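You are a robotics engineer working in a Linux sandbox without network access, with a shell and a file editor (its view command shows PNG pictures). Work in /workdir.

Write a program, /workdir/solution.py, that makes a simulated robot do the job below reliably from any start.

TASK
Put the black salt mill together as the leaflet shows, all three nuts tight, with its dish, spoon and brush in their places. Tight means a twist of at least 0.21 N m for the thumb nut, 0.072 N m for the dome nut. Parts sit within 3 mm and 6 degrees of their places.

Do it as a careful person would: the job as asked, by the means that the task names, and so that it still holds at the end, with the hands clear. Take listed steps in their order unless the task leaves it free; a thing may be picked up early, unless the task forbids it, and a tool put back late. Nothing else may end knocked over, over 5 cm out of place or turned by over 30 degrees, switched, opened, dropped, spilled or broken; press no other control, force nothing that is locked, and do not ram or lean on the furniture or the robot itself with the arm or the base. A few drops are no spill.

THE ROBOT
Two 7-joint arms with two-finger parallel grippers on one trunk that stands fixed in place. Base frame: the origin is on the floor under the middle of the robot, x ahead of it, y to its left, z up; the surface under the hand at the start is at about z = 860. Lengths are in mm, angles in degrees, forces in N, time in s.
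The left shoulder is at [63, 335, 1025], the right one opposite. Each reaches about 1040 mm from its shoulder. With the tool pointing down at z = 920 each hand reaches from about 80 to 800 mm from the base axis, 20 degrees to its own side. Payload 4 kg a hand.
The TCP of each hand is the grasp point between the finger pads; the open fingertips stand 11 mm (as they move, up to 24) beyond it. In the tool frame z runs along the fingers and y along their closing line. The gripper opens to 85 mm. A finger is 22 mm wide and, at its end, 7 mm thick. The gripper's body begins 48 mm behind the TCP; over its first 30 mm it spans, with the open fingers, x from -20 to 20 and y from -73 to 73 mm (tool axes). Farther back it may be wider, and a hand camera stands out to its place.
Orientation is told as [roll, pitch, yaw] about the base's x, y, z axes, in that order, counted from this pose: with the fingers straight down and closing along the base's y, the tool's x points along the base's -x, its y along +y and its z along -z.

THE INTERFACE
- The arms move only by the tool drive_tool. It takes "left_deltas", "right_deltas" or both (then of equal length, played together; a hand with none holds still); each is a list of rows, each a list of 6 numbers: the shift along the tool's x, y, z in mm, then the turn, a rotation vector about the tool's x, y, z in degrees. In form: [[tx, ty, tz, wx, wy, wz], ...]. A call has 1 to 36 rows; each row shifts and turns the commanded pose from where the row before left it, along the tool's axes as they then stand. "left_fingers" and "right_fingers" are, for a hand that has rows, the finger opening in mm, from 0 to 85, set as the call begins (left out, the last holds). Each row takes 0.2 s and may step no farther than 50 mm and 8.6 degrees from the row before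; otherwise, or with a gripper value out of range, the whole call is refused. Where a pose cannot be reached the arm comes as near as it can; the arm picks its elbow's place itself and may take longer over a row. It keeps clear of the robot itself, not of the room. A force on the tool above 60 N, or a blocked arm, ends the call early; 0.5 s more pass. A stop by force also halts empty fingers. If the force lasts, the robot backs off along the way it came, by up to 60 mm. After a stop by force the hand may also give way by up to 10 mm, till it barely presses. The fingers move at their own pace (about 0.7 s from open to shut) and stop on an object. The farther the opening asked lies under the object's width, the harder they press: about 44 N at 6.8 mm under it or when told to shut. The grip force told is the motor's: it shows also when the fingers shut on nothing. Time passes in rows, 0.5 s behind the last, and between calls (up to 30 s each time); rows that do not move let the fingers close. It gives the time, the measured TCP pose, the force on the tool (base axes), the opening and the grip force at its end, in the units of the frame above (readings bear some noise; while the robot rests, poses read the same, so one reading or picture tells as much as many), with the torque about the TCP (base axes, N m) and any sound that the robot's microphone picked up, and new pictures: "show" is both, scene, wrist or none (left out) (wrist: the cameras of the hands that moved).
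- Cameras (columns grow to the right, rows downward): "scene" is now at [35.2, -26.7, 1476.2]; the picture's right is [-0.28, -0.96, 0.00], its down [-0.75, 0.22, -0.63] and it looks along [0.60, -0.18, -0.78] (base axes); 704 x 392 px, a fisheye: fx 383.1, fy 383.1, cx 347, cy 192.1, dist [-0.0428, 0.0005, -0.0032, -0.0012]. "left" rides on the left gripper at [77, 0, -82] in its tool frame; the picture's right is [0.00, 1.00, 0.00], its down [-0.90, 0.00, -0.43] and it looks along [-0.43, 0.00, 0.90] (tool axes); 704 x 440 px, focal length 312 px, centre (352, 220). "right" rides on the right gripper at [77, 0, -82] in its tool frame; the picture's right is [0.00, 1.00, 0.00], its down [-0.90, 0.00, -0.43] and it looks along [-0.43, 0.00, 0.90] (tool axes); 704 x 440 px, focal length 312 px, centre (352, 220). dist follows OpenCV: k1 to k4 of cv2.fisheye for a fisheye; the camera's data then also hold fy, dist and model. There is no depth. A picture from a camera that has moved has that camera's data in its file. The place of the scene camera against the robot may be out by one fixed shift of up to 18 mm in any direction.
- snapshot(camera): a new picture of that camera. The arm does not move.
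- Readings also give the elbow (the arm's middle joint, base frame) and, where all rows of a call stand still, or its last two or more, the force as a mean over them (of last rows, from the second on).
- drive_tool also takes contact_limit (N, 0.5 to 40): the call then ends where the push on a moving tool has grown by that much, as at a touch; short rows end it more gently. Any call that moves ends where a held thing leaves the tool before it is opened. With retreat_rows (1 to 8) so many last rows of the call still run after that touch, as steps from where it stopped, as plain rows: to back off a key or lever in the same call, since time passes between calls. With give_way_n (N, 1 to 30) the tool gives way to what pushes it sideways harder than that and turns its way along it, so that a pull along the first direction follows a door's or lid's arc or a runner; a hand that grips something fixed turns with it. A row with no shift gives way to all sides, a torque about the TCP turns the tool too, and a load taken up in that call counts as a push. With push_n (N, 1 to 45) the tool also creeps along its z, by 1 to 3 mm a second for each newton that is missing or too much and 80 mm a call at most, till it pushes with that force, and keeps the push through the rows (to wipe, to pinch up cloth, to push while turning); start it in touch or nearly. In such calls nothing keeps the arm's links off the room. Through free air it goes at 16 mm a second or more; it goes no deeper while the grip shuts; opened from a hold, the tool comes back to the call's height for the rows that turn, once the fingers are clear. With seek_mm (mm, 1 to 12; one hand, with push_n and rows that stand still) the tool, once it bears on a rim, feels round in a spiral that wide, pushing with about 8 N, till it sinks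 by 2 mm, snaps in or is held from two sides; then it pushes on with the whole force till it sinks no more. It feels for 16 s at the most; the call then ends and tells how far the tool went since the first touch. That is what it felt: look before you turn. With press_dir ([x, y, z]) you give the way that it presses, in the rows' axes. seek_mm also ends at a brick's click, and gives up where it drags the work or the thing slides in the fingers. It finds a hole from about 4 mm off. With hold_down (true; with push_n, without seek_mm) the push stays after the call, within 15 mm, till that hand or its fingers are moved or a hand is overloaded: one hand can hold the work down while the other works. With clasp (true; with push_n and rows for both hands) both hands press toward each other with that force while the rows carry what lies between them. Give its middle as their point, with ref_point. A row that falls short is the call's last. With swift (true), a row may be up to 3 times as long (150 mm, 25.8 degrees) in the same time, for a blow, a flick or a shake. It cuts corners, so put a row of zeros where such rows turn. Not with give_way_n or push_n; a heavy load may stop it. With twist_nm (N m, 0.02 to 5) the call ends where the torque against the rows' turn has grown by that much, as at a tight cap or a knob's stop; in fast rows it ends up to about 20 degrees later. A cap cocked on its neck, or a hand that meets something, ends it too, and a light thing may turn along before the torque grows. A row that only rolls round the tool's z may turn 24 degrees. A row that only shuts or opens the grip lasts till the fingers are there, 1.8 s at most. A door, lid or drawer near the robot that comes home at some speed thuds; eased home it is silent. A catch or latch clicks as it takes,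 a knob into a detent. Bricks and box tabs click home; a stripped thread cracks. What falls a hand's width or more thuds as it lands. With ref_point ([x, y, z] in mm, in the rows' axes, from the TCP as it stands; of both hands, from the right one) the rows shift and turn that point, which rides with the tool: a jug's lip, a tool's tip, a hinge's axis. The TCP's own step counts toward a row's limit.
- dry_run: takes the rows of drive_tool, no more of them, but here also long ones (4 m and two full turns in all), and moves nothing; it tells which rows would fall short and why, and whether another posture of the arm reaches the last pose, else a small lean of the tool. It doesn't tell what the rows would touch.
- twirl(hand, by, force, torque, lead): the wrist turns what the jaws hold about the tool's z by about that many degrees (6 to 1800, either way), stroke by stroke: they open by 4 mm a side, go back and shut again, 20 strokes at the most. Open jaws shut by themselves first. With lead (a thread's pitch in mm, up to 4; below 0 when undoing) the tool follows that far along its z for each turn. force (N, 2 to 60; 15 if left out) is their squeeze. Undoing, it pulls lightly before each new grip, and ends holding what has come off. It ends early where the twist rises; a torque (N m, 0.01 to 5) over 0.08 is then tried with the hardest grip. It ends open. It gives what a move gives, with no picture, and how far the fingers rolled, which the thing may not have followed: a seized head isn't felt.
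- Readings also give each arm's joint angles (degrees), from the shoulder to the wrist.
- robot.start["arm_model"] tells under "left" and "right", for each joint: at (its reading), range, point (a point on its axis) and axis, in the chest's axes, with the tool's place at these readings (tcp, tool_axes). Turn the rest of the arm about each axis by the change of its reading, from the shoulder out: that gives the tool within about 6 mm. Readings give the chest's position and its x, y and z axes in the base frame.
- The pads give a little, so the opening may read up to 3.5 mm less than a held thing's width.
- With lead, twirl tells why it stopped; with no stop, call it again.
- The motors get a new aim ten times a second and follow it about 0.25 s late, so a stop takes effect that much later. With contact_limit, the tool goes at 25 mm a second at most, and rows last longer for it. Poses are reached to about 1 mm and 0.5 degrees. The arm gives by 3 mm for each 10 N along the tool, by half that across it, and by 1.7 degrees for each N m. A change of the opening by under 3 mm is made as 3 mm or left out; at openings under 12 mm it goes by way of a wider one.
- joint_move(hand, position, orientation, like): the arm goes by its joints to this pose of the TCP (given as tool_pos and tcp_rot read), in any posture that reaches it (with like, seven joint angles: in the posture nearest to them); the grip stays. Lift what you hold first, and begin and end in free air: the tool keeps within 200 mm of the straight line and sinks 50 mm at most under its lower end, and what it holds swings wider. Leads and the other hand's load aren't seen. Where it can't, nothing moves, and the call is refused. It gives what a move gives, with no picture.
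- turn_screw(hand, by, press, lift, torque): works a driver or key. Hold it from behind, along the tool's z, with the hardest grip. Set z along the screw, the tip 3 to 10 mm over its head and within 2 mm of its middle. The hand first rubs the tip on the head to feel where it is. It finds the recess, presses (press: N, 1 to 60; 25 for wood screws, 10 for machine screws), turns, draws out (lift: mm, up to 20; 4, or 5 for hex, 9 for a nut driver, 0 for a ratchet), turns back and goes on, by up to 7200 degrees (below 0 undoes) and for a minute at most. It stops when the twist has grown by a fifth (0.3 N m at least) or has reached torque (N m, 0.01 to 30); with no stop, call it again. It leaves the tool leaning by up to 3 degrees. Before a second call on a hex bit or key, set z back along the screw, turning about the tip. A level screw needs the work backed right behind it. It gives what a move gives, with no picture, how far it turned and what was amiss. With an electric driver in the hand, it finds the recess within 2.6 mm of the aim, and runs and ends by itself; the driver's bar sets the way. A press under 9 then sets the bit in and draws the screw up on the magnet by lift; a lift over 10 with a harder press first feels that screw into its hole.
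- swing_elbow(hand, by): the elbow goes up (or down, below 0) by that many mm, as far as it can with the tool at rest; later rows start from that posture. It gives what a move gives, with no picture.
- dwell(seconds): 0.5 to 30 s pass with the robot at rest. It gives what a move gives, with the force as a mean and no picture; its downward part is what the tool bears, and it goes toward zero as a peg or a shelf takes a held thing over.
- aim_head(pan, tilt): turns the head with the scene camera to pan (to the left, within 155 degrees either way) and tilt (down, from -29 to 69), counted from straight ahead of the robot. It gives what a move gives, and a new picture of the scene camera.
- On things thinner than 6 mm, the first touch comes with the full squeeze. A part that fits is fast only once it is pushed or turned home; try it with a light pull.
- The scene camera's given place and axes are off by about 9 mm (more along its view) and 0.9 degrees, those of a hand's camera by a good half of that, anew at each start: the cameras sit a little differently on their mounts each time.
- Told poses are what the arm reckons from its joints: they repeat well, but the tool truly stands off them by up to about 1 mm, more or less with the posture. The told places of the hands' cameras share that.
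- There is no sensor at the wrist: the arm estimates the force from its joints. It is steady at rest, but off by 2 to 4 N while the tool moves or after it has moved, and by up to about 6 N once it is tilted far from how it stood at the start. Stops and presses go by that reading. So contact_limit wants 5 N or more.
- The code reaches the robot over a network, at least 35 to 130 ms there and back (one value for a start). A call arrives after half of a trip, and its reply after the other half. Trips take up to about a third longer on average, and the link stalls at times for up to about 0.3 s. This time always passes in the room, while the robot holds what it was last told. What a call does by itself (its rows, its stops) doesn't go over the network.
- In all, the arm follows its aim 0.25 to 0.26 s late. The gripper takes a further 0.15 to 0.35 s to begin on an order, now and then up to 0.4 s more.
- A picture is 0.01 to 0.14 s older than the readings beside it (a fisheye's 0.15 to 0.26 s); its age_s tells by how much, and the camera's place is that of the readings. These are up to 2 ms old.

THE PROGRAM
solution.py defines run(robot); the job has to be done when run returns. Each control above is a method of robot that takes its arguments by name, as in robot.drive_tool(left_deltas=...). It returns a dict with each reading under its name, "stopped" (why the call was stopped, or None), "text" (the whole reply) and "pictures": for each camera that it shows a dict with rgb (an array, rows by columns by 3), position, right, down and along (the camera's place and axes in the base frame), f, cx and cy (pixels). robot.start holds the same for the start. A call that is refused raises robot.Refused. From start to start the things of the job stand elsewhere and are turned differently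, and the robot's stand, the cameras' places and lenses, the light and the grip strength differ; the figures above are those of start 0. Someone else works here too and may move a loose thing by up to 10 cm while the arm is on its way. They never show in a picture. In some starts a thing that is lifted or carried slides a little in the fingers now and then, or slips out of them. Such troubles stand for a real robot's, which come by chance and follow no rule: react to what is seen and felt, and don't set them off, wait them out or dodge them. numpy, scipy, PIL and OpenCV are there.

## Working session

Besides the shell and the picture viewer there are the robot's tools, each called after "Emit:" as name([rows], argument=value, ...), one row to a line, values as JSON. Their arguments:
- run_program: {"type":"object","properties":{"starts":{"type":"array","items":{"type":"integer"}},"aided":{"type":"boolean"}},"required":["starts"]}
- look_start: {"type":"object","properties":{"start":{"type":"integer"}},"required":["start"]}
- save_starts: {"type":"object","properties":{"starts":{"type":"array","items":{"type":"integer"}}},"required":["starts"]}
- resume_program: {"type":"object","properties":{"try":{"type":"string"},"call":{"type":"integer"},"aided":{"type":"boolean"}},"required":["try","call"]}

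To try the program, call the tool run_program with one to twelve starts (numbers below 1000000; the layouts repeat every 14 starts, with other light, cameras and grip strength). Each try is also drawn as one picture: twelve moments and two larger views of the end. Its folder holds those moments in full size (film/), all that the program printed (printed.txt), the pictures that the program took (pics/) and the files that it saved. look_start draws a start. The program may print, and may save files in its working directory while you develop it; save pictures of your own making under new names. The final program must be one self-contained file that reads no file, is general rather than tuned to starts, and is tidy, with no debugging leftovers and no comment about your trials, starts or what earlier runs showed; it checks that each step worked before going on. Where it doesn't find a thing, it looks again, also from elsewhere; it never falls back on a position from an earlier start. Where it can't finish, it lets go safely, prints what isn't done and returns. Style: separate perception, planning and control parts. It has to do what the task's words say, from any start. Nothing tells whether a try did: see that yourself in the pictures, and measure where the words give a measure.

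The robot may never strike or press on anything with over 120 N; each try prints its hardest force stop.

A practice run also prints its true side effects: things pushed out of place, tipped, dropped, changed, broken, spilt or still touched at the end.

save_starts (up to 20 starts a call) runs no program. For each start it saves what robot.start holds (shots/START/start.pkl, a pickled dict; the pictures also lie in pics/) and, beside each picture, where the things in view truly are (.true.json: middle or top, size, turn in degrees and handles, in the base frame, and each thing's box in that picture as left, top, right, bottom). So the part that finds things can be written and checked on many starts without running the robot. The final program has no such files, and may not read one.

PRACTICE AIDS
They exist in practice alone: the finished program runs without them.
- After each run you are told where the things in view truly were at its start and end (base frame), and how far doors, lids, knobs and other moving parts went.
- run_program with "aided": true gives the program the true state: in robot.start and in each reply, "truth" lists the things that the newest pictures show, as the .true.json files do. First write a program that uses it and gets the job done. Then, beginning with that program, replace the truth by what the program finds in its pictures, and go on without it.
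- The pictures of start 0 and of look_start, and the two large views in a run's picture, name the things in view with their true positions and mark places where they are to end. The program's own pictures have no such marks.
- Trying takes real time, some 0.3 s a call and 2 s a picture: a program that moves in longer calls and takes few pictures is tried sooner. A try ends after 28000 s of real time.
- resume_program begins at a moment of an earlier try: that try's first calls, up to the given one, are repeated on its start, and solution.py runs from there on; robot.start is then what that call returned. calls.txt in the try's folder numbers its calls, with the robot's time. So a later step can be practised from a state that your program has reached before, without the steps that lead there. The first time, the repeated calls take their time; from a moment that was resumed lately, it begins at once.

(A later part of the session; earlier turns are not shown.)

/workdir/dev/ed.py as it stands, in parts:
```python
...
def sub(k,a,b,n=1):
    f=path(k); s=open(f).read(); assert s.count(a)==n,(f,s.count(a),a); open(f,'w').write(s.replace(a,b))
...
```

```bash
cd /workdir && cat src/44_grasp.py src/46_nuts.py
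```

```text
# =============================================================================
# Planning: grasps and transfers
# =============================================================================

@dataclass(frozen=True)
class Pinch:
    """Where the jaws can take a part: its width there, the line of contact, and the way they close."""

    width: float
    start: tuple
    end: tuple
    closing: tuple = (1, 0, 0)
    cost: float = 0.0


def waist(width, low, high, turned=0, cost=0.0):
    return Pinch(width, (0, 0, low), (0, 0, high), tuple(level(turned)), cost)


def ends(length, radius):
    return Pinch(length, (0, -radius, length / 2), (0, radius, length / 2), (0, 0, 1), 3)


PINCHES = {
    "dish": [waist(57.4, 20, 34), ends(34.5, 6)],
    "pillar": [waist(22.6, 37, 52), ends(52, 6)],
    "bridge": [Pinch(54, (x, 0, 0), (x, 0, 12), (0, 1, 0), abs(x) / 16) for x in range(-48, 49, 16)],
    "thumb nut": [waist(29.6, 4.3, 14), ends(14, 6)],
    "burr ring": [waist(42, 12, 20), waist(31.4, 0, 12, cost=1), ends(20, 6)],
    "shaft": [waist(9.8, 49, 63), waist(9.8, 34, 48, cost=4)],
    "hopper": [waist(50.4, 32, 46), ends(46, 6)],
    "cover": [waist(53.8, 7.2, 17), waist(42, 0, 7.2, cost=1), ends(17, 6)],
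    "spacer": [waist(19.6, 0, 9.8), ends(9.8, 6)],
    "crank": [waist(18, 0, 10, 90), Pinch(72.8, (27.4, -5, 5), (27.4, 5, 5), cost=6),
              Pinch(9.8, (20, 0, 5), (30, 0, 5), (0, 0, 1), 20)],
    "grip": [waist(23.4, 21.5, 30), ends(33.2, 5)],
    "dome nut": [waist(21.4, 0, 12), ends(19.3, 4)],
    "spoon": [Pinch(4.3, (0, 1, 80), (0, 1, 97), (0, 1, 0)),
              *[waist(11.4, low, low + 14, turned, 10 - low / 10) for low in (41, 23, 5) for turned in (0, 45, 90, 135)]],
    "brush": [waist(17.6, 84, 96), *[waist(11.4, low, low + 14, cost=10 - low / 10) for low in (41, 23, 5)]],
}

# The tilts at which a part may be put down on its way to standing, where that is not just a right angle.
# From the smallest ones the crank rolls onto its foot by itself.
LYING = {"burr ring": [66, 80, 90], "grip": [80, 90], "shaft": [99], "spoon": [90, -90],
         "crank": [30, -30, 90, -90, 120, -120]}
UTENSILS = ("spoon", "brush")
STEEPEST_LEAN = 70


@dataclass(eq=False)
class Grasp:
    """The tool's pose in the frame of the part that it holds."""

    kind: str
    tool: Pose
    width: float
    cost: float = 0.0

    @cached_property
    def part_points(self):
        return self.tool.local(SHAPES[self.kind].cloud)

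    @cached_property
    def fits(self):
        return not gripper(self.width).touches(self.part_points, -0.5)

    @cached_property
    def outline(self):
        return np.vstack([gripper(self.width).cloud, self.part_points[::5]])


@lru_cache(maxsize=None)
def grasps(kind):
    """All grasps of a part. Those cost least that have the most of the contact well inside the pads."""
    found = []
    for pinch in PINCHES[kind]:
        line = np.linspace(pinch.start, pinch.end, 15)
        end_on = pinch.closing[2] and is_round(kind)
        for sign, pitch in itertools.product((1, -1) if SHAPES[kind].period == 360 or end_on else (1,),
                                             (0,) if end_on else range(-180, 180, 5)):
            closing, fingers = sign * np.array(pinch.closing), Y if pinch.closing[2] else -Z
            axes = turn(pitch * closing) @ np.c_[np.cross(closing, fingers), closing, fingers]
            x, _, z = ((line - line.mean(0)) @ axes).T
            for aside, depth in itertools.product((0, -4, 4, -7.5, 7.5), (1, 2.5, 4, 5.5, 7, 9)):
                inset = np.minimum(Gripper.HALF_PAD - np.abs(x + aside), depth - z)
                contact = np.clip(inset / 4, 0, 1).mean() * norm(line[-1] - line[0])
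                if contact > 2.4 and not (end_on and depth < 4):
                    tool = Pose(line.mean(0) - axes @ (aside, 0, fingertip(pinch.width) - depth), axes)
                    found.append(Grasp(kind, tool, pinch.width, pinch.cost + 24 / contact + abs(aside) / 3))
    return found


def is_round(kind):
    return SHAPES[kind].period <= 90


@lru_cache(maxsize=None)
def symmetries(kind):
    """The motions that leave a part as it is, as far as the fingers care."""
    shape = SHAPES[kind]
    spins = spun(Pose(), 15 if is_round(kind) else shape.period)
    flips = [spin.turned(turn(180 * X), shape.middle) for spin in spins if shape.reversible]
    return stack(spins + flips)


def tools_at(poses, grasp):
    """The tool poses that hold a part at any of a stack of poses, with the jaws about level and not from below."""
    tools = poses[:, None] @ (symmetries(grasp.kind) @ grasp.tool)
    usable = (np.abs(tools.y[..., 2]) < 0.55) & (-tools.z[..., 2] > cos(STEEPEST_LEAN + 1))
    return tools[usable], np.nonzero(usable)[0]


def levelled(body):
    """The body's pose, spun about its axis as far as the fingers do not care, so that they can close on it level."""
    pose, period = body.pose, 45 if body.kind == "spoon" else 180 * is_round(body.kind)
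    if not period or abs(pose.z[2]) > 0.9999:
        return pose
    return pose @ Pose(R=turn(wrap(heading(np.cross(Z, pose.z) @ pose.R), period) * Z))


def spun(pose, step):
    """The pose, turned about its own axis in steps all the way round."""
    return [pose @ Pose(R=turn(angle * Z)) for angle in range(0, 360, step)]


def resting(kind, spot, tilt, yaw):
    """The pose in which a part rests on a spot; if it is tilted, its top points along the yaw."""
    shape = SHAPES[kind]
    pose = Pose(spot, turn((yaw + np.copysign(90, tilt)) * Z) @ turn(tilt * X)) @ Pose(-shape.middle)
    return pose.shifted((spot[2] - pose(shape.cloud)[:, 2].min()) * Z)


@dataclass
class Stance:
    """A pose of the hand around a part, and how wide the fingers may open there."""

    tool: Pose
    opening: float
    cost: float


@dataclass
class Transfer:
    hand: str
    grasp: Grasp
    pick: Stance
    place: Stance

    @property
    def cost(self):
        return self.grasp.cost + self.pick.cost + self.place.cost

    @property
    def target(self):
        return self.place.tool @ self.grasp.tool.inverse()


class Planner:
    """Finds ways to take one body somewhere. The arm is asked whether it can follow a path."""

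    EFFORT = 6000

    def __init__(self, bench, body, reaches, can_follow):
        self.body, self.reaches, self.can_follow = body, reaches, can_follow
        self.room, self.start = Room(bench, body, headroom=20), stack([levelled(body)])
        self.hole = bench.holes.get(body.kind)
        self.effort = 0

    def stance(self, tool, grasp):
        """The opening with the most room for coming and going at a pose, or None if the hand does not fit."""
        self.effort += 1
        around, way = tool.local(self.room.near(tool.p)), way_out(tool) @ tool.R

        def crampedness(opening, points):
            least, aside = gripper(opening).clearance(points, way)
            return 8 / min(aside, 4) - 2 if least > 0.8 else np.inf

        shut, best = crampedness(grasp.width, around), Stance(tool, 0, np.inf)
        for opening in np.minimum(grasp.width + np.r_[16, 9, 5], 85):
            if best.cost > shut:
                cost = max(shut, crampedness(opening, np.vstack([around, grasp.part_points])))
                best = Stance(tool, opening, cost) if cost < best.cost else best
        return best if best.opening else None

    def options(self, reach, poses, grasp, costs, rise=15):
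        """The tool poses that hold the part at one of the poses and can rise straight up from it, cheapest first."""
        tools, which = tools_at(poses, grasp)
        strain = np.maximum(reach.strain(tools), reach.strain(tools.shifted(rise * Z)))
        costs = costs[which] + strain + 10 * np.abs(tools.y[:, 2])
        order = np.argsort(costs)[:np.isfinite(costs).sum()]
        return [(costs[k], tools[k]) for k in order[self.room.seems_free(tools[order], grasp.width)][:30]]

    def best_stance(self, options, grasp):
        best = None
        for cost, tool in options:
            if best and best.cost <= cost:
                break
            stance = self.stance(tool, grasp)
            if stance and not (best and best.cost <= stance.cost + cost):
                best = Stance(tool, stance.opening, stance.cost + cost)
        return best

    def transfer(self, targets, costs, rise=15, steepest=STEEPEST_LEAN):
        """The best way to take the body to one of the poses, which all have the same tilt, or None."""
        targets, costs = stack(targets), np.array(costs) - min(costs)
        queue = []
        for grasp in grasps(self.body.kind):
            leans = angle_between(tools_at(targets[:1], grasp)[0].z, -Z)
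            picks = tools_at(self.start, grasp)[0] if (leans < steepest + 1).any() else None
            for reach in self.reaches if picks and len(picks.p) else ():
                queue.append((grasp.cost + leans.min() / 15 + reach.strain(picks).min(), len(queue), reach, grasp))
        found, self.effort = [], 0
        for bound, _, reach, grasp in sorted(queue) + [(np.inf, 0, None, None)]:
            spent = bound == np.inf or self.effort > self.EFFORT
            while found and (spent or found[0].cost <= bound + self.effort / 150):
                if self.is_feasible(found[0]):
                    return found[0]
                found.pop(0)
            if spent:
                return None
            picks = self.options(reach, self.start, grasp, np.zeros(1), 25)
            places = picks and self.options(reach, targets, grasp, costs, rise)
            pick = places and grasp.fits and self.best_stance(picks, grasp)
            place = pick and self.best_stance(places, grasp)
            if place:
                found = sorted([*found, Transfer(reach.hand, grasp, pick, place)], key=lambda plan: plan.cost)

    def is_feasible(self, plan):
        reach = next(reach for reach in self.reaches if reach.hand == plan.hand)
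        path = self.room.route(reach, plan.pick.tool, plan.place.tool, plan.grasp.outline, low=True)
        self.effort += 40
        return bool(path) and self.can_follow(plan.hand, [path[0], plan.pick.tool, *thinned(path, 14), plan.place.tool])

    def to_seat(self, step):
        """Straight to the mill. A round part that can stand has to do so first, to be held truly.

        The shaft's square takes the crank four ways; the spoon may face any way if it cannot face as drawn.
        """
        seats = spun(self.room.bench.seat(step), {"crank": 90, "spoon": 15}.get(step.kind, 360))
        costs = [12 * (step.kind == "spoon" and seat is not seats[0]) for seat in seats]
        rise = max(step.entry - 5, 10)
        if step.kind == "bridge" or step.kind in UTENSILS and (self.body.upright or not self.hole):
            return self.transfer(seats, costs, rise)
        return self.transfer(seats, costs, rise, steepest=35) if self.body.upright else None

    def tilts_to_try(self):
        kind = self.body.kind
        if self.body.upright or kind == "bridge":
            return [90, -90] if kind in UTENSILS else [0]
        return [0, *LYING.get(kind, [90])] + ([180] if self.body.tilt > 110 else [])

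    def resting_places(self, tilt, beyond=0):
        """Poses of the body at a tilt on the handiest free spots beyond a distance, and what each costs."""
        if self.hole and not tilt:
            return spun(self.hole, 15), np.zeros(24)
        kind, shoulders = self.body.kind, np.array([reach.shoulder for reach in self.reaches])
        spots = Chart.points(self.room.ground.height)[::8, ::8].reshape(-1, 3)
        spare = self.room.spare[Chart.cells(spots)] - self.body.shape.high[1]
        usable = (spare > 8) & (norm(spots - self.body.middle) > beyond)
        spots, spare = spots[usable], spare[usable]
        away = norm((spots[:, None] - shoulders)[..., :2])
        awkward = away.max(1) / 20 if self.body.upright else np.maximum(np.abs(away.min(1) - 560) - 50, 0) / 30
        costs = awkward + 40 / np.minimum(spare, 40) + norm(spots - self.body.middle) / 100
        yaws = range(0, 360, 15) if kind in ("crank", "bridge") else range(-45, 46, 15) if tilt % 180 else [0]
        poses, chosen = [], []
        for k in np.argsort(costs):
            if len(set(chosen)) < 10 and (norm(spots[chosen] - spots[k]) > 45).all():
                for yaw in yaws:
                    pose = resting(kind, spots[k], tilt, heading(shoulders[away[k].argmin()] - spots[k]) + yaw)
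                    if self.room.spare[Chart.cells(pose(self.body.shape.cloud))].min() > 8:
                        poses.append(pose)
                        chosen.append(k)
        return poses, costs[chosen]

    def aside(self):
        """To a free spot, and as much nearer to standing upright as one grasp allows."""
        for tilt in self.tilts_to_try():
            targets, costs = self.resting_places(tilt, 100 * (abs(abs(tilt) - self.body.tilt) < 30))
            plan = targets and self.transfer(targets, costs)
            if plan:
                return plan
        return None

    def anywhere(self, grasp):
        """A stance in which the body, held in this grasp, can be put down."""
        for tilt in (0, 90, 180, 70, 50):
            targets, costs = self.resting_places(tilt)
            stance = targets and self.best_stance(self.options(self.reaches[0], stack(targets), grasp, costs), grasp)
            if stance:
                return stance
        return None

    def ways_into_open(self):
        """Straight, free shifts of the body; those come first that take it farthest from what is around it."""
        cloud, around = self.body.cloud, self.room.near(self.body.middle)
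        obstacles = cKDTree(around[around[:, 2] > cloud[:, 2].min() + 3])
        on_table, ways = Chart.depth(self.room.bench.top), []
        for angle in range(0, 360, 15):
            for length in range(6, 80, 6):
                points = cloud + length * level(angle)
                gaps = np.minimum(obstacles.query(points)[0], 45)
                if gaps.min() < 1 or self.room.ground.clearance(points).min() < -3:
                    break
                cost = abs(length - 48) / 10 - gaps.mean() - min(on_table[Chart.cells(points)].min(), 60)
                ways.append((cost, length * level(angle)))
        return [shift for _, shift in sorted(ways, key=lambda way: way[0])]

    def drag(self):
        """A hand, the pose in which its shut fingertips bear on the body, and a shift into the open; or None."""
        cloud, hand = self.body.cloud, gripper(0)
        top = cloud[np.argmax(cloud[:, 2] - 0.2 * norm(cloud - self.body.middle))]
        turns = np.array([facing(yaw) @ turn(lean * Y) for yaw in range(0, 360, 15) for lean in range(-60, 61, 10)])
        tools = Pose(top - fingertip(0) * turns[..., 2], turns)
        tools = tools.shifted(np.clip(60 * tools.x[:, 2:], -9, 9) * tools.x)
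        around = self.room.near(top)

        def is_free(tool):
            points = tool.local(around)
            return min(hand.clearance(points, -Z)[0], hand.clearance(points + 40 * Z, way_out(tool) @ tool.R)[0]) > 1

        poses = [(max(reach.strain(tool), reach.strain(tool.shifted(-40 * tool.z))), reach, tool)
                 for reach in self.reaches for tool in tools]
        poses = [pose for pose in sorted(poses, key=lambda pose: pose[0]) if pose[0] < np.inf and is_free(pose[2])]
        for shift, (_, reach, tool) in itertools.product(self.ways_into_open()[:40], poses[:20]):
            if reach.allows(tool.shifted(shift)) and is_free(tool.shifted(shift / 2)) and is_free(tool.shifted(shift)):
                return reach.hand, tool, shift
        return None


def thinned(path, count):
    """At most so many poses of a stack, with its first and last."""
    return [path[k] for k in np.unique(np.linspace(0, len(path.p) - 1, max(count, 2)).round().astype(int))]


# =============================================================================
# Planning: turning the nuts
# =============================================================================

def over_nut(kind, foot, yaw):
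    """The upright pose in which the fingers turn a nut that has its foot at a point."""
    pinch = PINCHES[kind][0]
    return Pose(foot + (max(pinch.start[2], 2.5) + fingertip(pinch.width)) * Z, facing(yaw))


def hand_for_nut(reaches, kind, foot):
    return max(reaches, key=lambda reach: reach.slack(over_nut(kind, foot, 0)))


def base_shift(bench, reaches):
    """A free, short way to draw the base so that every nut can be turned from above; None if there is no need."""
    nuts = [(step.kind, bench.base.pose(step.seat)) for step in LEAFLET if step.kind == "thumb nut"]
    nuts.append(("dome nut", bench.base.pose((0, 0, 159))))

    def slack(shift):
        return min(max(reach.slack(over_nut(kind, foot + shift, 0)) for reach in reaches) for kind, foot in nuts)

    if slack(0) > 25:
        return None
    plate, half = bench.ground.boxes[-1]
    around = plate.local(Room(bench, *bench.mill).near(plate.p))
    gap_now = box_gap(around, half).min()
    best, least = None, np.inf
    for angle in range(110, 251, 10):
        for length in range(4, 130, 2):
            shift = length * level(angle)
            if box_gap(around - shift @ plate.R, half).min() < min(gap_now - 1, 10):
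                break
            cost = max(25 - slack(shift), 0) + 100 * (slack(shift) < 10) + 30 * (length > 46) + 0.1 * (length + shift[0])
            cost += 0.05 * abs(length - 46)
            best, least = (shift, cost) if cost < least else (best, least)
    return best


def around_ring(base, reach, shift):
    """The pose in which to hold the base's ring: clear of the studs, and closing as nearly along the shift as may be."""
    place = base.pose((0, 0, PLATE_TOP + 1.2 + fingertip(RING_WIDTH)))
    tools = [Pose(place, facing(yaw)) for yaw in range(0, 360, 10)]
    return min((tool for tool in tools if abs(dot(tool.y, base.pose.x)) < cos(40)),
               key=lambda tool: reach.strain(tool) - 8 * abs(dot(tool.y, unit(shift))))


def crank_stops(bench, reach, turning):
    """Poses, best first, in which shut fingers stand in the crank's way and clear of the hand that turns the nut."""
    crank, hand = bench.part("crank"), gripper(0)
    swept = np.vstack([(turning @ Pose(R=turn(angle * Z)))(gripper(36).corners().reshape(-1, 3))
                       for angle in range(0, 360, 4)])
    room = Room(bench)
    points, stops = np.vstack([room.near(turning.p, 450), swept]), []
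    for azimuth, lean, roll in itertools.product(range(0, 360, 10), (90, 80, 70), (0, -45, 45, -90, 90)):
        axes = turn((azimuth + 180) * Z) @ turn(-lean * Y) @ facing(180 + roll)
        tip = crank.pose((0, 0, 9)) + 42 * level(azimuth)
        tool = Pose(tip - fingertip(0) * axes[:, 2], axes)
        tool = tool.shifted((crank.pose.p[2] - 1 - tool(hand.corners()[[0, 5]])[..., 2].min()) * Z)
        cost = max(reach.strain(tool), reach.strain(tool.shifted(-50 * tool.z + 40 * Z)))
        if np.isfinite(cost):
            gap = hand.clearance(tool.local(points), -Z)[0]
            if gap > 3:
                stops.append((cost + 20 / gap + abs(roll) / 45, tool))
    return [tool for _, tool in sorted(stops, key=lambda stop: stop[0])]
```

```bash
cd /workdir && cat src/39_bench.py src/60_arm.py
```

```text
# =============================================================================
# Perception: all that is known of the table
# =============================================================================

# The share of its outline that has to show for the mill, or a part of it, to count as seen.
IN_PLACE = 0.3


class Bench:
    """The table with its boards, the loose parts, and the mill as far as it is built.

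    Lost parts are kept as they were last known. The holes are where the spoon and the brush stood.
    With a lenience below one, a fainter likeness than usual has to do.
    """

    NOMINAL_HEIGHT = 860.0

    def __init__(self):
        self.table = self.NOMINAL_HEIGHT
        self.top = self.plain = np.ones(Chart.SIZE, bool)
        self.walls = np.zeros((0, 3))
        self.boards, self.loose, self.lost = [], [], []
        self.base, self.mounted, self.holes = None, {}, {}
        self.surveys, self.lenience = 0, 1.0

    @property
    def mill(self):
        return [self.base, *self.mounted.values()] if self.base else []

    @property
    def ground(self):
        return Ground(self.table, self.boards + self.mill[:1])

    @property
    def missing(self):
        """The kinds of the parts that are neither mounted nor found."""
        needed = Counter(step.kind for step in LEAFLET if step not in self.mounted)
        return list((needed - Counter(body.kind for body in self.loose)).elements())

    @property
    def rims(self):
        return np.vstack([np.zeros((0, 3)), *(board.pose(board.shape.edges[:, :3]) for board in self.boards)])

    @property
    def rotor(self):
        return [body for kind in ("crank", "grip") for body in self.mill if body.kind == kind]

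    def ground_for(self, body):
        """The ground with the flat parts on which a fallen body may lie."""
        flat = [other for other in self.beside(body) if other.kind in ("bridge", "cover") and other.upright]
        return Ground(self.table, self.ground.slabs + sorted(flat, key=lambda other: other.middle[2]))

    def part(self, kind):
        return next(body for body in self.mill if body.kind == kind)

    def beside(self, *bodies):
        return [other for other in self.boards + self.mill + self.loose if other not in bodies]

    def seat(self, step):
        return self.part(step.guide).pose @ Pose(step.seat)

    def survey(self, views):
        """Maps everything anew from views all over the table."""
        self.surveys += 1
        matches = match_features(views)
        calibrate(views, matches)
        points = triangulate(views, matches)
        for leeway in (40, 8, 3):
            self.table = np.median(points[np.abs(points[:, 2] - self.table) < leeway, 2])
        self.walls = find_walls(points, self.table)
        self.boards = find_slabs(views, "board", self.table, (0, 0, 1), 2)
        self._find_base(views)
        scan = Scan(views, self.ground)
        behind = np.maximum.accumulate(Chart.distance_to(self.walls) < 3)
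        self.top = scan.table_top() & ~behind & (Chart.points(0)[..., 0] < 880)
        region = (Chart.depth(self.top) > 7) & (scan.ground.surface <= len(self.boards))
        before, self.loose = self.loose, []
        self.loose += scan.find(self.missing, region, self.mill, 1.0)
        for body in before:
            if body.kind in self.missing and not overlaps(body, self.loose):
                self.loose.append(body)
        self.loose += scan.find(self.missing, region, self.mill + self.loose, 0.75, seeds=70, tries=140)
        explained = Chart.distance_to(np.vstack([self.rims, clouds(self.mill + self.loose)])) < 25
        self.plain = explained | (scan.chart(lambda view: view.busy, 0) < 40)

    def search(self, lost, views):
        """Looks for a lost part in close views of where it was last known."""
        scan, region = Scan(views, self.ground_for(lost)), self.top & (Chart.distance_to([lost.middle]) < 170)
        wanted = [kind for kind in self.missing if kind == lost.kind]
        self.loose += scan.find(wanted, region, self.mill + self.loose, 0.9 * self.lenience, seeds=36, tries=70)

    def _find_base(self, views):
        riders = moved(self.mill[1:], self.base.pose.inverse()) if self.base else []
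        for base in find_slabs(views, "base", self.table, (-1, 0, 0), 1, riders):
            self.base = self.base or base
            if base.score > fit(self.mill, nearest_views(views, self.base.middle, 8), SLIDING)[1]:
                self.move_mill(base.pose @ self.base.pose.inverse())

    def move_mill(self, motion):
        for body in self.mill:
            body.pose = motion @ body.pose

    def track_mill(self, views, others=()):
        """Follows small shifts of the mill. Returns whether the views show it there; the others may hide it."""
        sure = [body for body in self.mill if body not in others]
        motion, share = fit(sure, views, SLIDING, [*others, *self.loose])
        DEV(None, "  mill", share, motion(self.base.pose.p) - self.base.pose.p)
        shown = share > self.lenience * IN_PLACE
        if shown:
            self.move_mill(motion)
        return shown

    def track_crank(self, views):
        """Finds how far the shaft has turned, with the crank and its grip."""
        crank, shaft, others, fits = self.part("crank"), self.part("shaft"), self.beside(*self.rotor), []
        seat = self.seat(step_of("crank")).p
        for angle in range(0, 360, 10):
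            spin = Pose(seat, turn(angle * Z)) @ crank.pose.inverse()
            motion, share = fit(moved(self.rotor, spin), views, stiffness((3, 3, 1.5), (3, 3, 5)), others)
            fits.append((share, motion @ spin))
        motion = max(fits, key=lambda pair: pair[0])[1]
        for body in self.rotor:
            body.pose = motion @ body.pose
        shaft.pose = Pose(shaft.pose.p, turn(heading(crank.pose.x) * Z))

    def over_seat(self, step, views):
        """The part as the views show it, in its seat or stuck above it; None if they do not show it there."""
        body, seat = self.mounted[step], self.seat(step)
        seat = seat @ Pose(R=turn((heading(body.pose.x) - heading(seat.x)) * Z))
        rest = [other for other in self.mill if other is not body]
        error = fit(rest, views, stiffness(2, 0.003), [body, *self.loose])[0].p
        fits = [refit(Body(step.kind, seat.shifted(error + height * Z)), views, stiffness(2, 4), self.beside(body))
                for height in np.arange(0, step.entry + 2, 3)]
        best = max(fits, key=lambda found: found.score * (1.15 if found is fits[0] and not step.thread else 1))
        DEV(None, "  over", best.score, best.middle - error - seat(best.shape.middle), angle_between(best.pose.z, seat.z), error)
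        best.pose = best.pose.shifted(-error)
        return best if best.score > self.lenience * IN_PLACE else None

    def take_as_seated(self, step, body, views):
        """Makes a body the mill's part, if it sits in its seat. A nut may still stand up on its thread."""
        seat = self.seat(step)
        miss = seat.local(body.middle) - body.shape.middle
        height = np.clip(miss[2], 0, step.run)
        if norm(miss[:2]) > 3.5 or not -4 < miss[2] - height < 2.8 or angle_between(body.pose.z, seat.z) > 8:
            return False
        if step.kind not in ("crank", "grip"):
            upright = Body(step.kind, Pose(seat.p + height * Z, turn(heading(body.pose.x) * Z)))
            body = refit(upright, views, SLIDING, self.beside(self.mounted[step]))
        self.mounted[step] = body
        return True

    def height(self, step):
        """How high a mounted part stands over its seat."""
        return self.mounted[step].pose.p[2] - self.seat(step).p[2]

    def recognise(self, body, views, sought):
        """A loose part as close views show it, or None. If it was just sought all around, a fainter likeness does."""
        scan, others = Scan(views, self.ground_for(body)), self.beside(body)
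        rivals = next(group for group in LOOKALIKES if body.kind in group)
        fits = {kind: scan.candidates(kind, [body.middle], others, 8) for kind in rivals
                if kind == body.kind or kind in self.missing}
        fits[body.kind].append(settle(body, views, scan.ground, others))
        best = max(itertools.chain(*fits.values()), key=by_score)
        DEV(None, "  recognise", bodies=[best])
        self.lose(body)
        if best.score < min(self.lenience, 0.8 if sought else 1) * LEAST_SCORE[best.kind]:
            return None
        self.loose.append(best)
        if best.kind != body.kind:
            return None
        self.lost.remove(body)
        return best

    def lose(self, body):
        self.loose.remove(body)
        self.lost.append(body)


@dataclass
class Load:
    """A part between the fingers, and its pose in the tool's frame."""

    kind: str
    width: float
    hold: Pose

    @classmethod
    def taken(cls, body, view, others):
        """The load from a view of the part, gripped but still at its place."""
        prior = stiffness((2, 2, 0.1), 0.2) if body.upright else stiffness((2, 2, 0.7), 2)
        return cls(body.kind, view.opening, view.tool.inverse() @ refit(body, [view], prior, others).pose)

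    @property
    def grasp(self):
        return Grasp(self.kind, self.hold.inverse(), self.width)

    def update(self, view, others):
        """Follows a slide down between the pads. Returns whether there was one."""
        def fitted(drop, leeway):
            body = Body(self.kind, (view.tool @ self.hold).shifted(-drop * Z))
            return refit(body, [view], stiffness((0.1, 0.1, leeway), 0.1), others)

        unmoved = fitted(0, 0.1)
        best = max((fitted(drop, 3) for drop in (2, 6, 10, 14)), key=by_score)
        slid = best.score > unmoved.score + 0.12
        DEV(None, "  slide", unmoved.score, best.score, (best.middle - unmoved.middle)[2], slid)
        if slid:
            self.hold = view.tool.inverse() @ best.pose
        return slid

    def tool_for(self, target, planned):
        """The tool's pose that puts the part at a target, turned as nearly as planned as the part's symmetry allows."""
        tools = target @ symmetries(self.kind) @ self.hold.inverse()
        tool = tools[norm(turn_vector(tools.R @ planned.R.T)).argmin()]
        if is_round(self.kind) or self.kind == "spoon":
            tool = tool.turned(turn(dot(turn_vector(planned.R @ tool.R.T), target.z) * target.z), target.p)
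        return tool


# =============================================================================
# Control
# =============================================================================

STILL = [0.0] * 6


class Mishap(Exception):
    """Something went other than planned."""


class Slip(Mishap):
    """A part has left the fingers."""

    def __init__(self, body):
        super().__init__(f"the {body.kind} slipped out of the fingers")
        self.body = body


class Link:
    """The robot, and what it told last."""

    def __init__(self, robot):
        self.robot = robot
        self.state = dict(robot.start)

    def call(self, name, **arguments):
        try:
            reply = getattr(self.robot, name)(**arguments)
        except self.robot.Refused as refusal:
            raise Mishap(f"{name} was refused: {refusal}") from refusal
        self.state.update(reply)
        return reply


class Arm:
    """One arm with its gripper and camera."""

    RELAXED_JOINTS = (-18, 10, 0, 88, 0, 88, 45)

    def __init__(self, link, hand):
        self.link, self.hand, self.side = link, hand, SIDE[hand]
        self.reach = Reach(link.state, hand)
        self.lens = Lens(self.reading.inverse() @ told_pose(self._picture()))
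        self.aim = self.pose
        self.load, self.opening_asked = None, self.opening

    def told(self, name):
        return self.link.state[f"{self.hand}_{name}"]

    @property
    def reading(self):
        axes = Rotation.from_euler("xyz", self.told("tcp_rot"), degrees=True).as_matrix()
        return Pose(self.told("tool_pos"), axes @ FINGERS_DOWN)

    @property
    def pose(self):
        return self.reading.shifted(self.lens.reading_bias)

    @property
    def aim(self):
        """The commanded pose, from which the next rows count."""
        return self._aim.shifted(self.lens.reading_bias)

    @aim.setter
    def aim(self, pose):
        self._aim = pose.shifted(-self.lens.reading_bias)

    @property
    def opening(self):
        return self.told("opening")

    @property
    def twist(self):
        angles = self.told("joint angles")
        reckoned, read = self.reach.twist(self.aim), -self.side * (angles[4] + angles[6])
        return read + wrap(reckoned - read)

    @property
    def awkward(self):
        """Whether the arm has wound itself into a posture with little way left."""
        angles = self.told("joint angles")
        return angles[1] < 0 or abs(angles[2]) > 65

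    @property
    def held(self):
        return self.load and Body(self.load.kind, self.pose @ self.load.hold)

    def _picture(self):
        return self.link.call("snapshot", camera=self.hand)["pictures"][self.hand]

    def look(self):
        return View(self._picture(), self.hand, self.reading, self.opening, self.lens)

    def drive(self, rows, fingers=None, **options):
        """Plays the rows, in as many calls as it takes. Returns why it stopped early, or None."""
        if fingers is not None:
            options[f"{self.hand}_fingers"] = self.opening_asked = float(np.clip(fingers, 0, 85))
        for first in range(0, len(rows), 36):
            options[f"{self.hand}_deltas"] = rows[first:first + 36]
            stopped = self.link.call("drive_tool", **options)["stopped"]
            if self.load and (self.opening < self.opening_asked + 1.5 or "left the tool" in str(stopped)):
                self.aim, body, self.load = self.pose, self.held, None
                raise Slip(body)
            if stopped:
                return stopped
        return None

    def rows_to(self, goals, step, spin):
        rows, here = [], self.aim
        for goal in goals:
            shift, rotation = goal.p - here.p, turn_vector(here.R.T @ goal.R)
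            count = int(max(norm(shift) / step, norm(rotation) / spin)) + 1
            rows += [(np.r_[shift @ here.R @ turn(rotation * k / count), rotation] / count).tolist()
                     for k in range(count)]
            here = goal
        return rows

    def can_follow(self, goals):
        rows = self.rows_to(goals, 1000, 180)
        try:
            return "every row is in reach" in self.link.call("dry_run", **{f"{self.hand}_deltas": rows})["text"]
        except Mishap:
            return False

    def move(self, *goals, step=45.0, **options):
        """Goes through the goals in straight lines. Returns why it stopped early, or None."""
        start, goal = self.aim, goals[-1]
        stopped = self.drive(self.rows_to(goals, step, 8.4) + [STILL], **options)
        if "on the row's line" in str(stopped):
            way = unit(goal.p - start.p)
            goal = goal.shifted(dot(self.pose.p - goal.p, way) * way)
        elif stopped:
            goal = self.pose
        off = norm(self.pose.p - goal.p) + norm(turn_vector(self.pose.R @ goal.R.T))
        self.aim = goal if off < (5 if "contact_limit" in options else 2) and "push_n" not in options else self.pose
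        return stopped

    def glide(self, *goals, **options):
        """A move through free air."""
        stopped = self.move(*goals, **options)
        if stopped or norm(self.pose.p - goals[-1].p) > 8:
            raise Mishap(f"the {self.hand} hand did not get there: {stopped or 'out of reach'}")
        self.aim = self.aim.shifted((self.pose.p - self.aim.p) / 2)

    def feel(self, goal, limit=7.0):
        """Goes slowly until it touches something. Returns whether it did."""
        return bool(self.move(goal, step=max(2.0, norm(goal.p - self.aim.p) / 30), contact_limit=limit))

    def creep(self, goal):
        """Goes slowly, close to things but without touching them."""
        self.glide(goal, step=5, contact_limit=10)

    def set_fingers(self, opening):
        self.drive([STILL] * 2, fingers=opening)

    def press_down(self, *goals, **options):
        """Moves, or stays, while it presses lightly downward."""
        return self.move(*goals or [self.aim] * 2, push_n=6, press_dir=(-Z @ self.aim.R).tolist(), **options)

    def twirl(self, angle, **options):
        """Turns what is between the fingers. Returns whether the torque asked for has ended it."""
        stopped = self.link.call("twirl", hand=self.hand, by=float(angle), **options)["stopped"]
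        self.aim = self.pose
        DEV(None, "  twirl", angle, options.get("torque"), self.pose.p, self.link.state.get("fingers rolled"), arm=self)
        return "rose to the torque" in str(stopped)

    def relax(self, pose):
        """Goes to a pose in free air by the joints, which leaves the arm in an easy posture."""
        turns = Rotation.from_matrix(pose.R @ FINGERS_DOWN).as_euler("xyz", degrees=True)
        with suppress(Mishap):
            self.link.call("joint_move", hand=self.hand, position=pose.p.tolist(), orientation=turns.tolist(),
                           like=list(self.RELAXED_JOINTS))
            self.aim = self.pose
        DEV(None, "  relaxed", self.hand, self.told("joint angles"), arm=self)
```

```bash
cd /workdir && cat src/00_head.py src/10_geometry.py src/22_parts.py && cat dev/build.sh dev/lg.sh dev/ed.py
```

```text
"""Puts the black salt mill together as its leaflet shows.

The file has five parts: geometry and shapes, perception, planning, control,
and the job that ties them together. Lengths are in mm, angles in degrees.
"""

import itertools
from collections import Counter
from contextlib import contextmanager, suppress
from dataclasses import dataclass, field
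from functools import cached_property, lru_cache

import cv2
import numpy as np
from scipy import ndimage
from scipy.spatial import cKDTree
from scipy.spatial.transform import Rotation

# =============================================================================
# Geometry
# =============================================================================

X, Y, Z = np.eye(3)
SIDE = {"left": 1, "right": -1}
FINGERS_DOWN = np.diag([-1.0, 1.0, -1.0])


def sin(angle):
    return np.sin(np.radians(angle))


def cos(angle):
    return np.cos(np.radians(angle))


def norm(vectors):
    return np.linalg.norm(vectors, axis=-1)


def unit(vectors):
    vectors = np.asarray(vectors, float)
    return vectors / np.maximum(norm(vectors), 1e-9)[..., None]


def dot(a, b):
    return (a * b).sum(-1)


def wrap(angle, period=360.0):
    return (angle + period / 2) % period - period / 2


def heading(vector):
    return np.degrees(np.arctan2(vector[1], vector[0]))


def level(angle):
    """The horizontal unit vector with this heading."""
    return np.array([cos(angle), sin(angle), 0.0])


def angle_between(a, b):
    return np.degrees(np.arccos(np.clip(dot(unit(a), unit(b)), -1, 1)))


def turn(rotation_vector):
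    return cv2.Rodrigues(np.radians(np.asarray(rotation_vector, float)))[0]


def turn_vector(matrix):
    return Rotation.from_matrix(matrix).as_rotvec(degrees=True)


def swing(a, b):
    """The smallest rotation that takes direction a to direction b."""
    axis = np.cross(a, b)
    if norm(axis) < 1e-9:
        axis = np.cross(a, X if abs(a[0]) < 0.9 else Y)
    return turn(unit(axis) * angle_between(a, b))


def facing(yaw, lean=0.0, toward=0.0):
    """The tool's axes for a yaw, with the fingers leaning toward a heading."""
    return turn(lean * level(toward - 90)) @ turn(yaw * Z) @ FINGERS_DOWN


def grid(*axes):
    return np.stack(np.meshgrid(*axes, indexing="ij"), -1).reshape(-1, len(axes)).astype(float)


class Pose:
    """A rigid placement: rotation R, then shift p. It may also be a stack of them."""

    def __init__(self, p=(0, 0, 0), R=None):
        self.p = np.array(p, float)
        self.R = np.eye(3) if R is None else R

    def __matmul__(self, other):
        return Pose((self.R @ other.p[..., None])[..., 0] + self.p, self.R @ other.R)

    def __getitem__(self, index):
        return Pose(self.p[index], self.R[index])

    def __call__(self, points):
        return np.asarray(points) @ self.R.swapaxes(-1, -2) + (self.p if self.p.ndim == 1 else self.p[:, None])

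    def local(self, points):
        return (np.asarray(points) - self.p) @ self.R

    def inverse(self):
        return Pose(-self.p @ self.R, self.R.T)

    def shifted(self, shift):
        return Pose(self.p + shift, self.R)

    def turned(self, R, about):
        return Pose(R @ (self.p - about) + about, R @ self.R)

    @property
    def x(self):
        return self.R[..., 0]

    @property
    def y(self):
        return self.R[..., 1]

    @property
    def z(self):
        return self.R[..., 2]


def stack(poses):
    return Pose([pose.p for pose in poses], np.array([pose.R for pose in poses]))


PLATE_TOP, RING_WIDTH, STUD_X, CUP_X, CUP_Y, CRANK_ARM = 14.0, 67.4, 68.0, 45.0, 54.0, 57.0

SHAPES = {
    "board": Shape(Block(PALE, (-145, -120, 0), (145, 120, 18)), step=6),
    "base": Shape(
        Block(BLACK, (-95, -50, 0), (95, 68, PLATE_TOP), bevel=1),
        tube(BRASS, RING_WIDTH / 2, 29.8, PLATE_TOP, 18.5),
        *[tube(STEEL, 3.7, 0, PLATE_TOP, 95, (side * STUD_X, 0)) for side in (-1, 1)],
        *[tube(BRASS, 10, 6.3, PLATE_TOP, 32.5, (side * CUP_X, CUP_Y)) for side in (-1, 1)],
        step=3, period=360),
    "dish": Shape(
        Lathe(GLASS, [(0, 0), (28.6, 0), (28.6, 34.5), (25.2, 34.5), (25.2, 4), (0, 4)]), step=2.5),
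    "pillar": Shape(tube(WALNUT, 11.3, 4.5, 0, 52), reversible=True),
    "bridge": Shape(
        Block(WALNUT, (-85, -27, 0), (85, 27, 12),
              [tube(WALNUT, radius, 0, 0, 12, (x, 0)) for radius, x in ((16.6, 0), (4.5, -STUD_X), (4.5, STUD_X))]),
        step=2.5, period=180, reversible=True),
    "thumb nut": Shape(Lathe(BRASS, [(4, 0), (8.5, 0), (8.5, 4.3), (14.7, 4.3), (14.7, 14), (4, 14)]), step=1.6),
    "burr ring": Shape(Lathe(STEEL, [(10.5, 0), (15.7, 0), (15.7, 12), (21, 12), (21, 20), (10.5, 20)])),
    "shaft": Shape(
        Lathe(STEEL, [(0, 0), (10, 0), (10, 15.5), (13.9, 15.5), (13.9, 18.4), (4.8, 31.5), (4.8, 74), (0, 74)]),
        Block(STEEL, (-3.1, -3.1, 74), (3.1, 3.1, 83.5)), tube(STEEL, 2.4, 0, 83.5, 94.3),
        step=1.6, period=90, sunk=12),
    "hopper": Shape(
        tube(GLASS, 24.9, 21.5, 0, 46), tube(BRASS, 25.3, 24.9, 0, 6.5), tube(BRASS, 25.3, 24.9, 39.5, 46),
        step=2.5, reversible=True),
    "cover": Shape(Lathe(WALNUT, [(5.1, 0), (21, 0), (21, 7.2), (26.8, 7.2), (26.8, 17), (5.1, 17)])),
    "spacer": Shape(tube(BRASS, 9.7, 5.4, 0, 9.8), step=1.4, reversible=True),
    "crank": Shape(
        Block(BLACK, (-9, -9, 0), (9, 9, 10), [Block(BLACK, (-3.4, -3.4, -0.1), (3.4, 3.4, 10.1))]),
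        Block(BLACK, (9, -6.2, 1), (63.8, 6.2, 8.8), bevel=0.4), tube(STEEL, 2.7, 0, 8.8, 27.7, (CRANK_ARM, 0)),
        step=1.6, period=360),
    "grip": Shape(
        Lathe(WALNUT, [(3.5, 0), (7.7, 0), (7.7, 18.8), (10.8, 20.3), (11.7, 22.7), (11.7, 28.8), (10.4, 31),
                       (7, 33.2), (0, 33.2), (0, 22), (3.5, 22)]), step=1.6),
    "dome nut": Shape(
        Lathe(BRASS, [(3, 0), (10.7, 0), (10.7, 12), (9.1, 14.8), (7, 17.4), (4, 18.8), (0, 19.3), (0, 12),
                      (3, 12)]), step=1.4),
    "spoon": Shape(
        Lathe(WALNUT, [(0, 0), (6, 0), (5.9, 30), (5.2, 57), (3.5, 59), (0, 59)]), tube(STEEL, 2, 0, 59, 71),
        Warped(Lathe(STEEL, [(0, 0), (12.5, 0), (8, 3), (0, 4.3)]),
               [(1, 0, 0), (0, 0, 1), (0, -1.44, 0)], (0, -1.2, 88.3)), period=360, sunk=14),
    "brush": Shape(
        Lathe(WALNUT, [(0, 0), (6, 0), (5.6, 55), (4, 59), (0, 59)]),
        Lathe(BRASS, [(0, 59), (5.2, 59), (6.5, 72), (0, 72)]),
        Lathe(PALE, [(0, 72), (6, 72), (8.8, 88), (8.7, 95), (5.5, 99), (0, 99)]), sunk=14),
}


@dataclass(eq=False)
class Body:
    """A thing of a known shape at a place."""

    kind: str
    pose: Pose
    score: float = 0.0

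    @property
    def shape(self):
        return SHAPES[self.kind]

    @property
    def middle(self):
        return self.pose(self.shape.middle)

    @property
    def cloud(self):
        return self.pose(self.shape.cloud)

    @property
    def tilt(self):
        return angle_between(self.pose.z, Z)

    @property
    def upright(self):
        return abs(wrap(self.tilt, 180 if self.shape.reversible else 360)) < 2.5


def by_score(body):
    return body.score


def clouds(bodies):
    return np.vstack([np.zeros((0, 3)), *(body.cloud for body in bodies)])


def moved(bodies, motion):
    return [Body(body.kind, motion @ body.pose, body.score) for body in bodies]


@dataclass(frozen=True)
class Thread:
    """How a nut goes on: its pitch, how far it has to run down, and the squeeze and twist for it."""

    pitch: float
    run: float
    squeeze: float
    torque: float


@dataclass(frozen=True)
class Step:
    """A part's seat in the frame of the part that guides it, and from how far above the two engage."""

    kind: str
    guide: str
    seat: tuple
    entry: float
    thread: Thread = None

    @property
    def run(self):
        """How high over its seat the part stands when it is just put on."""
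        return self.thread.run if self.thread else 0


LEAFLET = (
    Step("dish", "base", (0, 0, PLATE_TOP), 5),
    *[Step("pillar", "base", (side * STUD_X, 0, PLATE_TOP), 82) for side in (-1, 1)],
    Step("bridge", "base", (0, 0, 66), 30),
    *[Step("thumb nut", "base", (side * STUD_X, 0, 78), 18, Thread(1.25, 7.5, 25, 0.27)) for side in (-1, 1)],
    Step("burr ring", "bridge", (0, 0, 0), 12),
    Step("shaft", "burr ring", (0, 0, 5), 15),
    Step("hopper", "burr ring", (0, 0, 12), 20),
    Step("cover", "shaft", (0, 0, 46), 49),
    Step("spacer", "shaft", (0, 0, 63), 32),
    Step("crank", "shaft", (0, 0, 73.5), 22),
    Step("grip", "crank", (CRANK_ARM, 0, 9.5), 19),
    Step("dome nut", "shaft", (0, 0, 84), 11, Thread(0.8, 4, 15, 0.11)),
    Step("spoon", "base", (-CUP_X, CUP_Y, PLATE_TOP), 19),
    Step("brush", "base", (CUP_X, CUP_Y, PLATE_TOP), 19),
)


def step_of(kind):
    return next(step for step in LEAFLET if step.kind == kind)


#!/bin/bash
# build.sh -> dev build with tracing; build.sh final -> clean file
cd /workdir; cat src/*.py dev/trace.py > dev/sol.py
if [ "$1" = final ]; then cat src/*.py | grep -v '^ *DEV(' > solution.py; else cat dev/sol.py "$@" > solution.py; fi
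#!/bin/bash
# lg.sh run from_clock to_clock [exclude regex]
grep -v "^      " /workdir/runs/$1/log.txt | awk -v a=$2 -v b=$3 '$1+0>=a && $1+0<=b && $2 ~ /^c[0-9]/' | grep -v -E "${4:-XXXX}" | sed -E 's/base\[[^(]*//; s/stopped in row/stop/; s/\.0\b//g' | cut -c1-${W:-200}
import glob
def path(k): return glob.glob(f'/workdir/src/{k}*')[0]
def sub(k,a,b,n=1):
    f=path(k); s=open(f).read(); assert s.count(a)==n,(f,s.count(a),a); open(f,'w').write(s.replace(a,b))
def cut(k,a,z,b):
    """replace from marker a up to (not including) marker z"""
    f=path(k); s=open(f).read(); assert s.count(a)==1,(f,s.count(a),a); i=s.index(a); j=s.index(z,i+len(a)) if z else len(s); open(f,'w').write(s[:i]+b+s[j:])
```

```bash
cd /workdir && cat dev/t13.py && cat dev/trace.py && ls runs
```

```text
from load import *
# offline planning of whole jobs
for s in map(int,sys.argv[1:]):
    B=bench(s); B.plain|=Chart.distance_to(np.vstack([B.rims,clouds(B.mill+B.loose)]))<25; T0=time.time()
    for b in list(B.loose):
        if not b.upright and b.kind not in UTENSILS and norm(b.middle-B.base.pose.p)<170:
            p=Planner(B,b,REACH,lambda *a:True).aside(); print(s,'clear',b.kind,round(b.tilt),tell(p),flush=True)
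            if p: B.loose.remove(b); B.loose.insert(0,Body(b.kind,p.target))
    sh=base_shift(B,REACH)
    if sh is not None: print(s,'shift',sh); B.move_mill(Pose(sh))
    for st in LEAFLET:
        for k in range(5):
            c=[b for b in B.loose if b.kind==st.kind]
            if not c: break
            b=min(c,key=lambda b:not b.upright); t0=time.time(); P=Planner(B,b,REACH,lambda *a:True)
            p=P.to_seat(st); direct=bool(p); p=p or P.aside()
            if not p or (not direct and (b.upright or p.cost>17)) or direct and (p.cost>11 or st.kind in UTENSILS) or st.kind in("shaft","bridge") and not b.upright or time.time()-t0>12: print(s,st.kind,round(b.tilt),'D' if direct else 'A',f'{time.time()-t0:.0f}s',tell(p),flush=True)
            B.loose.remove(b)
            if direct or not p: break
            B.loose.insert(0,Body(b.kind,p.target))
        B.mounted[st]=Body(st.kind,B.seat(st)@Pose(R=turn(-90*Z*(st.kind=='crank'))))
    print(s,'total',round(time.time()-T0))


# ---- dev tracing
import sys,pickle,time,os,traceback
NAMES={'mill base':'base','small glass dish':'dish','wooden pillar':'pillar','wooden bridge':'bridge','burr ring':'burr ring','burr shaft':'shaft','glass hopper':'hopper','hopper cover':'cover','spacer ring':'spacer','iron crank':'crank','wooden grip':'grip','salt spoon':'spoon','burr brush':'brush','thumb nut':'thumb nut','dome nut':'dome nut'}
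class _T: log=None; job=None; calls=0; pics=0; views=[]; truth=[]; t0=time.time(); states={}
def _f(x):
    if isinstance(x,(float,np.floating)): return f'{x:.2f}'.rstrip('0').rstrip('.') if abs(x)<1 else f'{x:.1f}'
    if isinstance(x,(np.ndarray,list,tuple)): return '['+' '.join(_f(y) for y in x)+']'
    return str(x)
def _body(b):
    s=f'{b.kind}{_f(b.middle)} t{b.tilt:.0f}'+(f' y{heading(b.pose.x):.1f}' if b.shape.period else '')+f' s{b.score:.2f}'
    T=[t for t in _T.truth if NAMES.get(t['name'])==b.kind]
    if T:
        t=min(T,key=lambda t:norm(b.middle-t['centre'])); s+=f" (true d{_f(np.round(np.array(t['centre'])-b.middle))} t{t['tilt']}"+(f" y{t['yaw']})" if b.shape.period else ')')
    return s
def DEV(job,tag,*a,bodies=(),arm=None,plan=None,load=None,planned=None):
    if not _T.log: return
    job=_T.job; st=job.arms['left'].link.state if job else {'clock':0}
    out=[f"{st['clock']:.0f} c{_T.calls} p{_T.pics}",tag,*map(_f,a),*(['\n      '*(tag=='SURVEY')+_body(b) for b in bodies])]
    if arm: out.append(f"| off{_f(arm.pose.p-arm.aim.p)} F{_f(arm.told('wrist_force'))} w{arm.opening} {(st.get('stopped') or '')[:28]}")
    if plan:
        r=job.arms[plan.hand].reach
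        f=lambda s:f"{_f(s.tool.p.round().astype(int))} l{angle_between(s.tool.z,-Z)*np.sign(s.tool.x[2]):.0f} w{_f(r.wrist(s.tool).round().astype(int))} o{s.opening-plan.grasp.width:.0f} c{s.cost:.1f}"
        out.append(f"{plan.hand} w{plan.grasp.width} g{plan.grasp.cost:.1f} | {f(plan.pick)} | {f(plan.place)} ->tilt{angle_between(plan.target.z,Z):.0f}")
    if planned:
        m=SHAPES[load.kind].middle
        out.append(f"hold-plan{_f(load.hold(m)-planned(m))} {_f(turn_vector(swing(planned.z,load.hold.z)))}")
    if tag=='  load' and not a[0]: return
    print(*out,file=_T.log,flush=True)
    if job and tag[0]!=' ' or tag in('  taken','  hover'):
        os.makedirs('st',exist_ok=True)
        b=job.bench; big=(b.top,b.plain,b.walls)
        if tag=='SURVEY' or not os.path.exists(f'st/big{b.surveys}.pkl'): pickle.dump(big,open(f'st/big{b.surveys}.pkl','wb'))
        b.top=b.plain=b.walls=None
        pickle.dump(dict(bench=b,arms={h:(x.lens,x.load,x._aim) for h,x in job.arms.items()},job={k:v for k,v in vars(job).items() if k not in('arms','reaches','bench')},plan=plan,bodies=bodies),open(f'st/{_T.calls}.pkl','wb'))
        b.top,b.plain,b.walls=big
        pickle.dump(_T.views,open('st/views.pkl','wb'))
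_call,_look,_init,_run=Link.call,Arm.look,Job.__init__,run
def _call2(self,name,**kw):
    _T.calls+=1; r=_call(self,name,**kw)
    if name=='snapshot': _T.pics+=1; _T.truth=r.get('truth',[])
    odd=[l for l in r.get('text','').split('\n') if any(w in l for w in('sound','heard','thud','crack','click'))]
    if odd: DEV(None,'  SOUND',odd)
    if name=='dry_run' and 'every row' not in r['text']: DEV(None,'  dry',r['text'].replace('\n',' ')[:200])
    return r
def _look2(self):
    v=_look(self); _T.views.append((_T.pics,_T.calls,self.hand,v.reading,v.opening,v.told,self.told('joint angles'),[t for t in _T.truth if t['name'] in NAMES])); return v
def _init2(self,robot):
    _init(self,robot); _T.job=self
    if robot.start['clock']>1:
        d,c=open('/workdir/dev/resume.txt').read().split(); s=pickle.load(open(f'/workdir/runs/{d}/st/{c}.pkl','rb'))
        b=self.bench=s['bench']; b.top,b.plain,b.walls=pickle.load(open(f'/workdir/runs/{d}/st/big{b.surveys}.pkl','rb')); vars(self).update(s['job'])
        for h,x in self.arms.items(): x.lens,x.load,x._aim=s['arms'][h]; x.opening_asked=max(x.opening-10,0)
_survey=Bench.survey
def _survey2(self,views):
    import fcntl,ctypes,gc
    with open('/tmp/survey.lock','a') as f:
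        fcntl.flock(f,fcntl.LOCK_EX); _survey(self,views)
        for v in views:
            for k in('cues','gradients'): v.__dict__.pop(k,None)
        gc.collect(); ctypes.CDLL('libc.so.6').malloc_trim(0)
def run(robot):
    Bench.survey=_survey2
    Link.call,Arm.look,Job.__init__=_call2,_look2,_init2
    import types; m=sys.modules['sol']=types.ModuleType('sol'); vars(m).update({k:v for k,v in globals().items() if isinstance(v,type)})
    for v in list(vars(m).values()):
        if isinstance(v,type) and v.__module__==__name__: v.__module__='sol'
    _T.log=open('log.txt','w')
    try: _run(robot)
    except Exception: traceback.print_exc(file=_T.log); _T.log.flush(); raise
    finally: DEV(None,'END real',time.time()-_T.t0,time.process_time(),__import__('resource').getrusage(0).ru_maxrss//1024)
003_start1
004_start15
005_start13
006_start0
006_start1
006_start10
006_start11
006_start12
006_start2
006_start3
006_start5
006_start6
006_start7
006_start8
006_start9
007_start9
008_start4
009_start4
010_start4
011_start4
012_start4
013_start2
013_start4
014_start3
014_start4
014_start6
014_start9
015_start10
015_start4
016_start14
016_start21
016_start24
016_start27
017_start16
017_start19
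017_start22
017_start25
017_start29
018_start21
018_start22
018_start24
```

```bash
cd /workdir && cp -r src dev/src_ctx6 && cd dev && python3 - <<'E'
from ed import *
sub('44','costs = [12 * (step.kind','costs = [30 * (step.kind')
E
cd .. && dev/build.sh && python3 -c "import ast;ast.parse(open('solution.py').read())"
```

```text
(no output)
```

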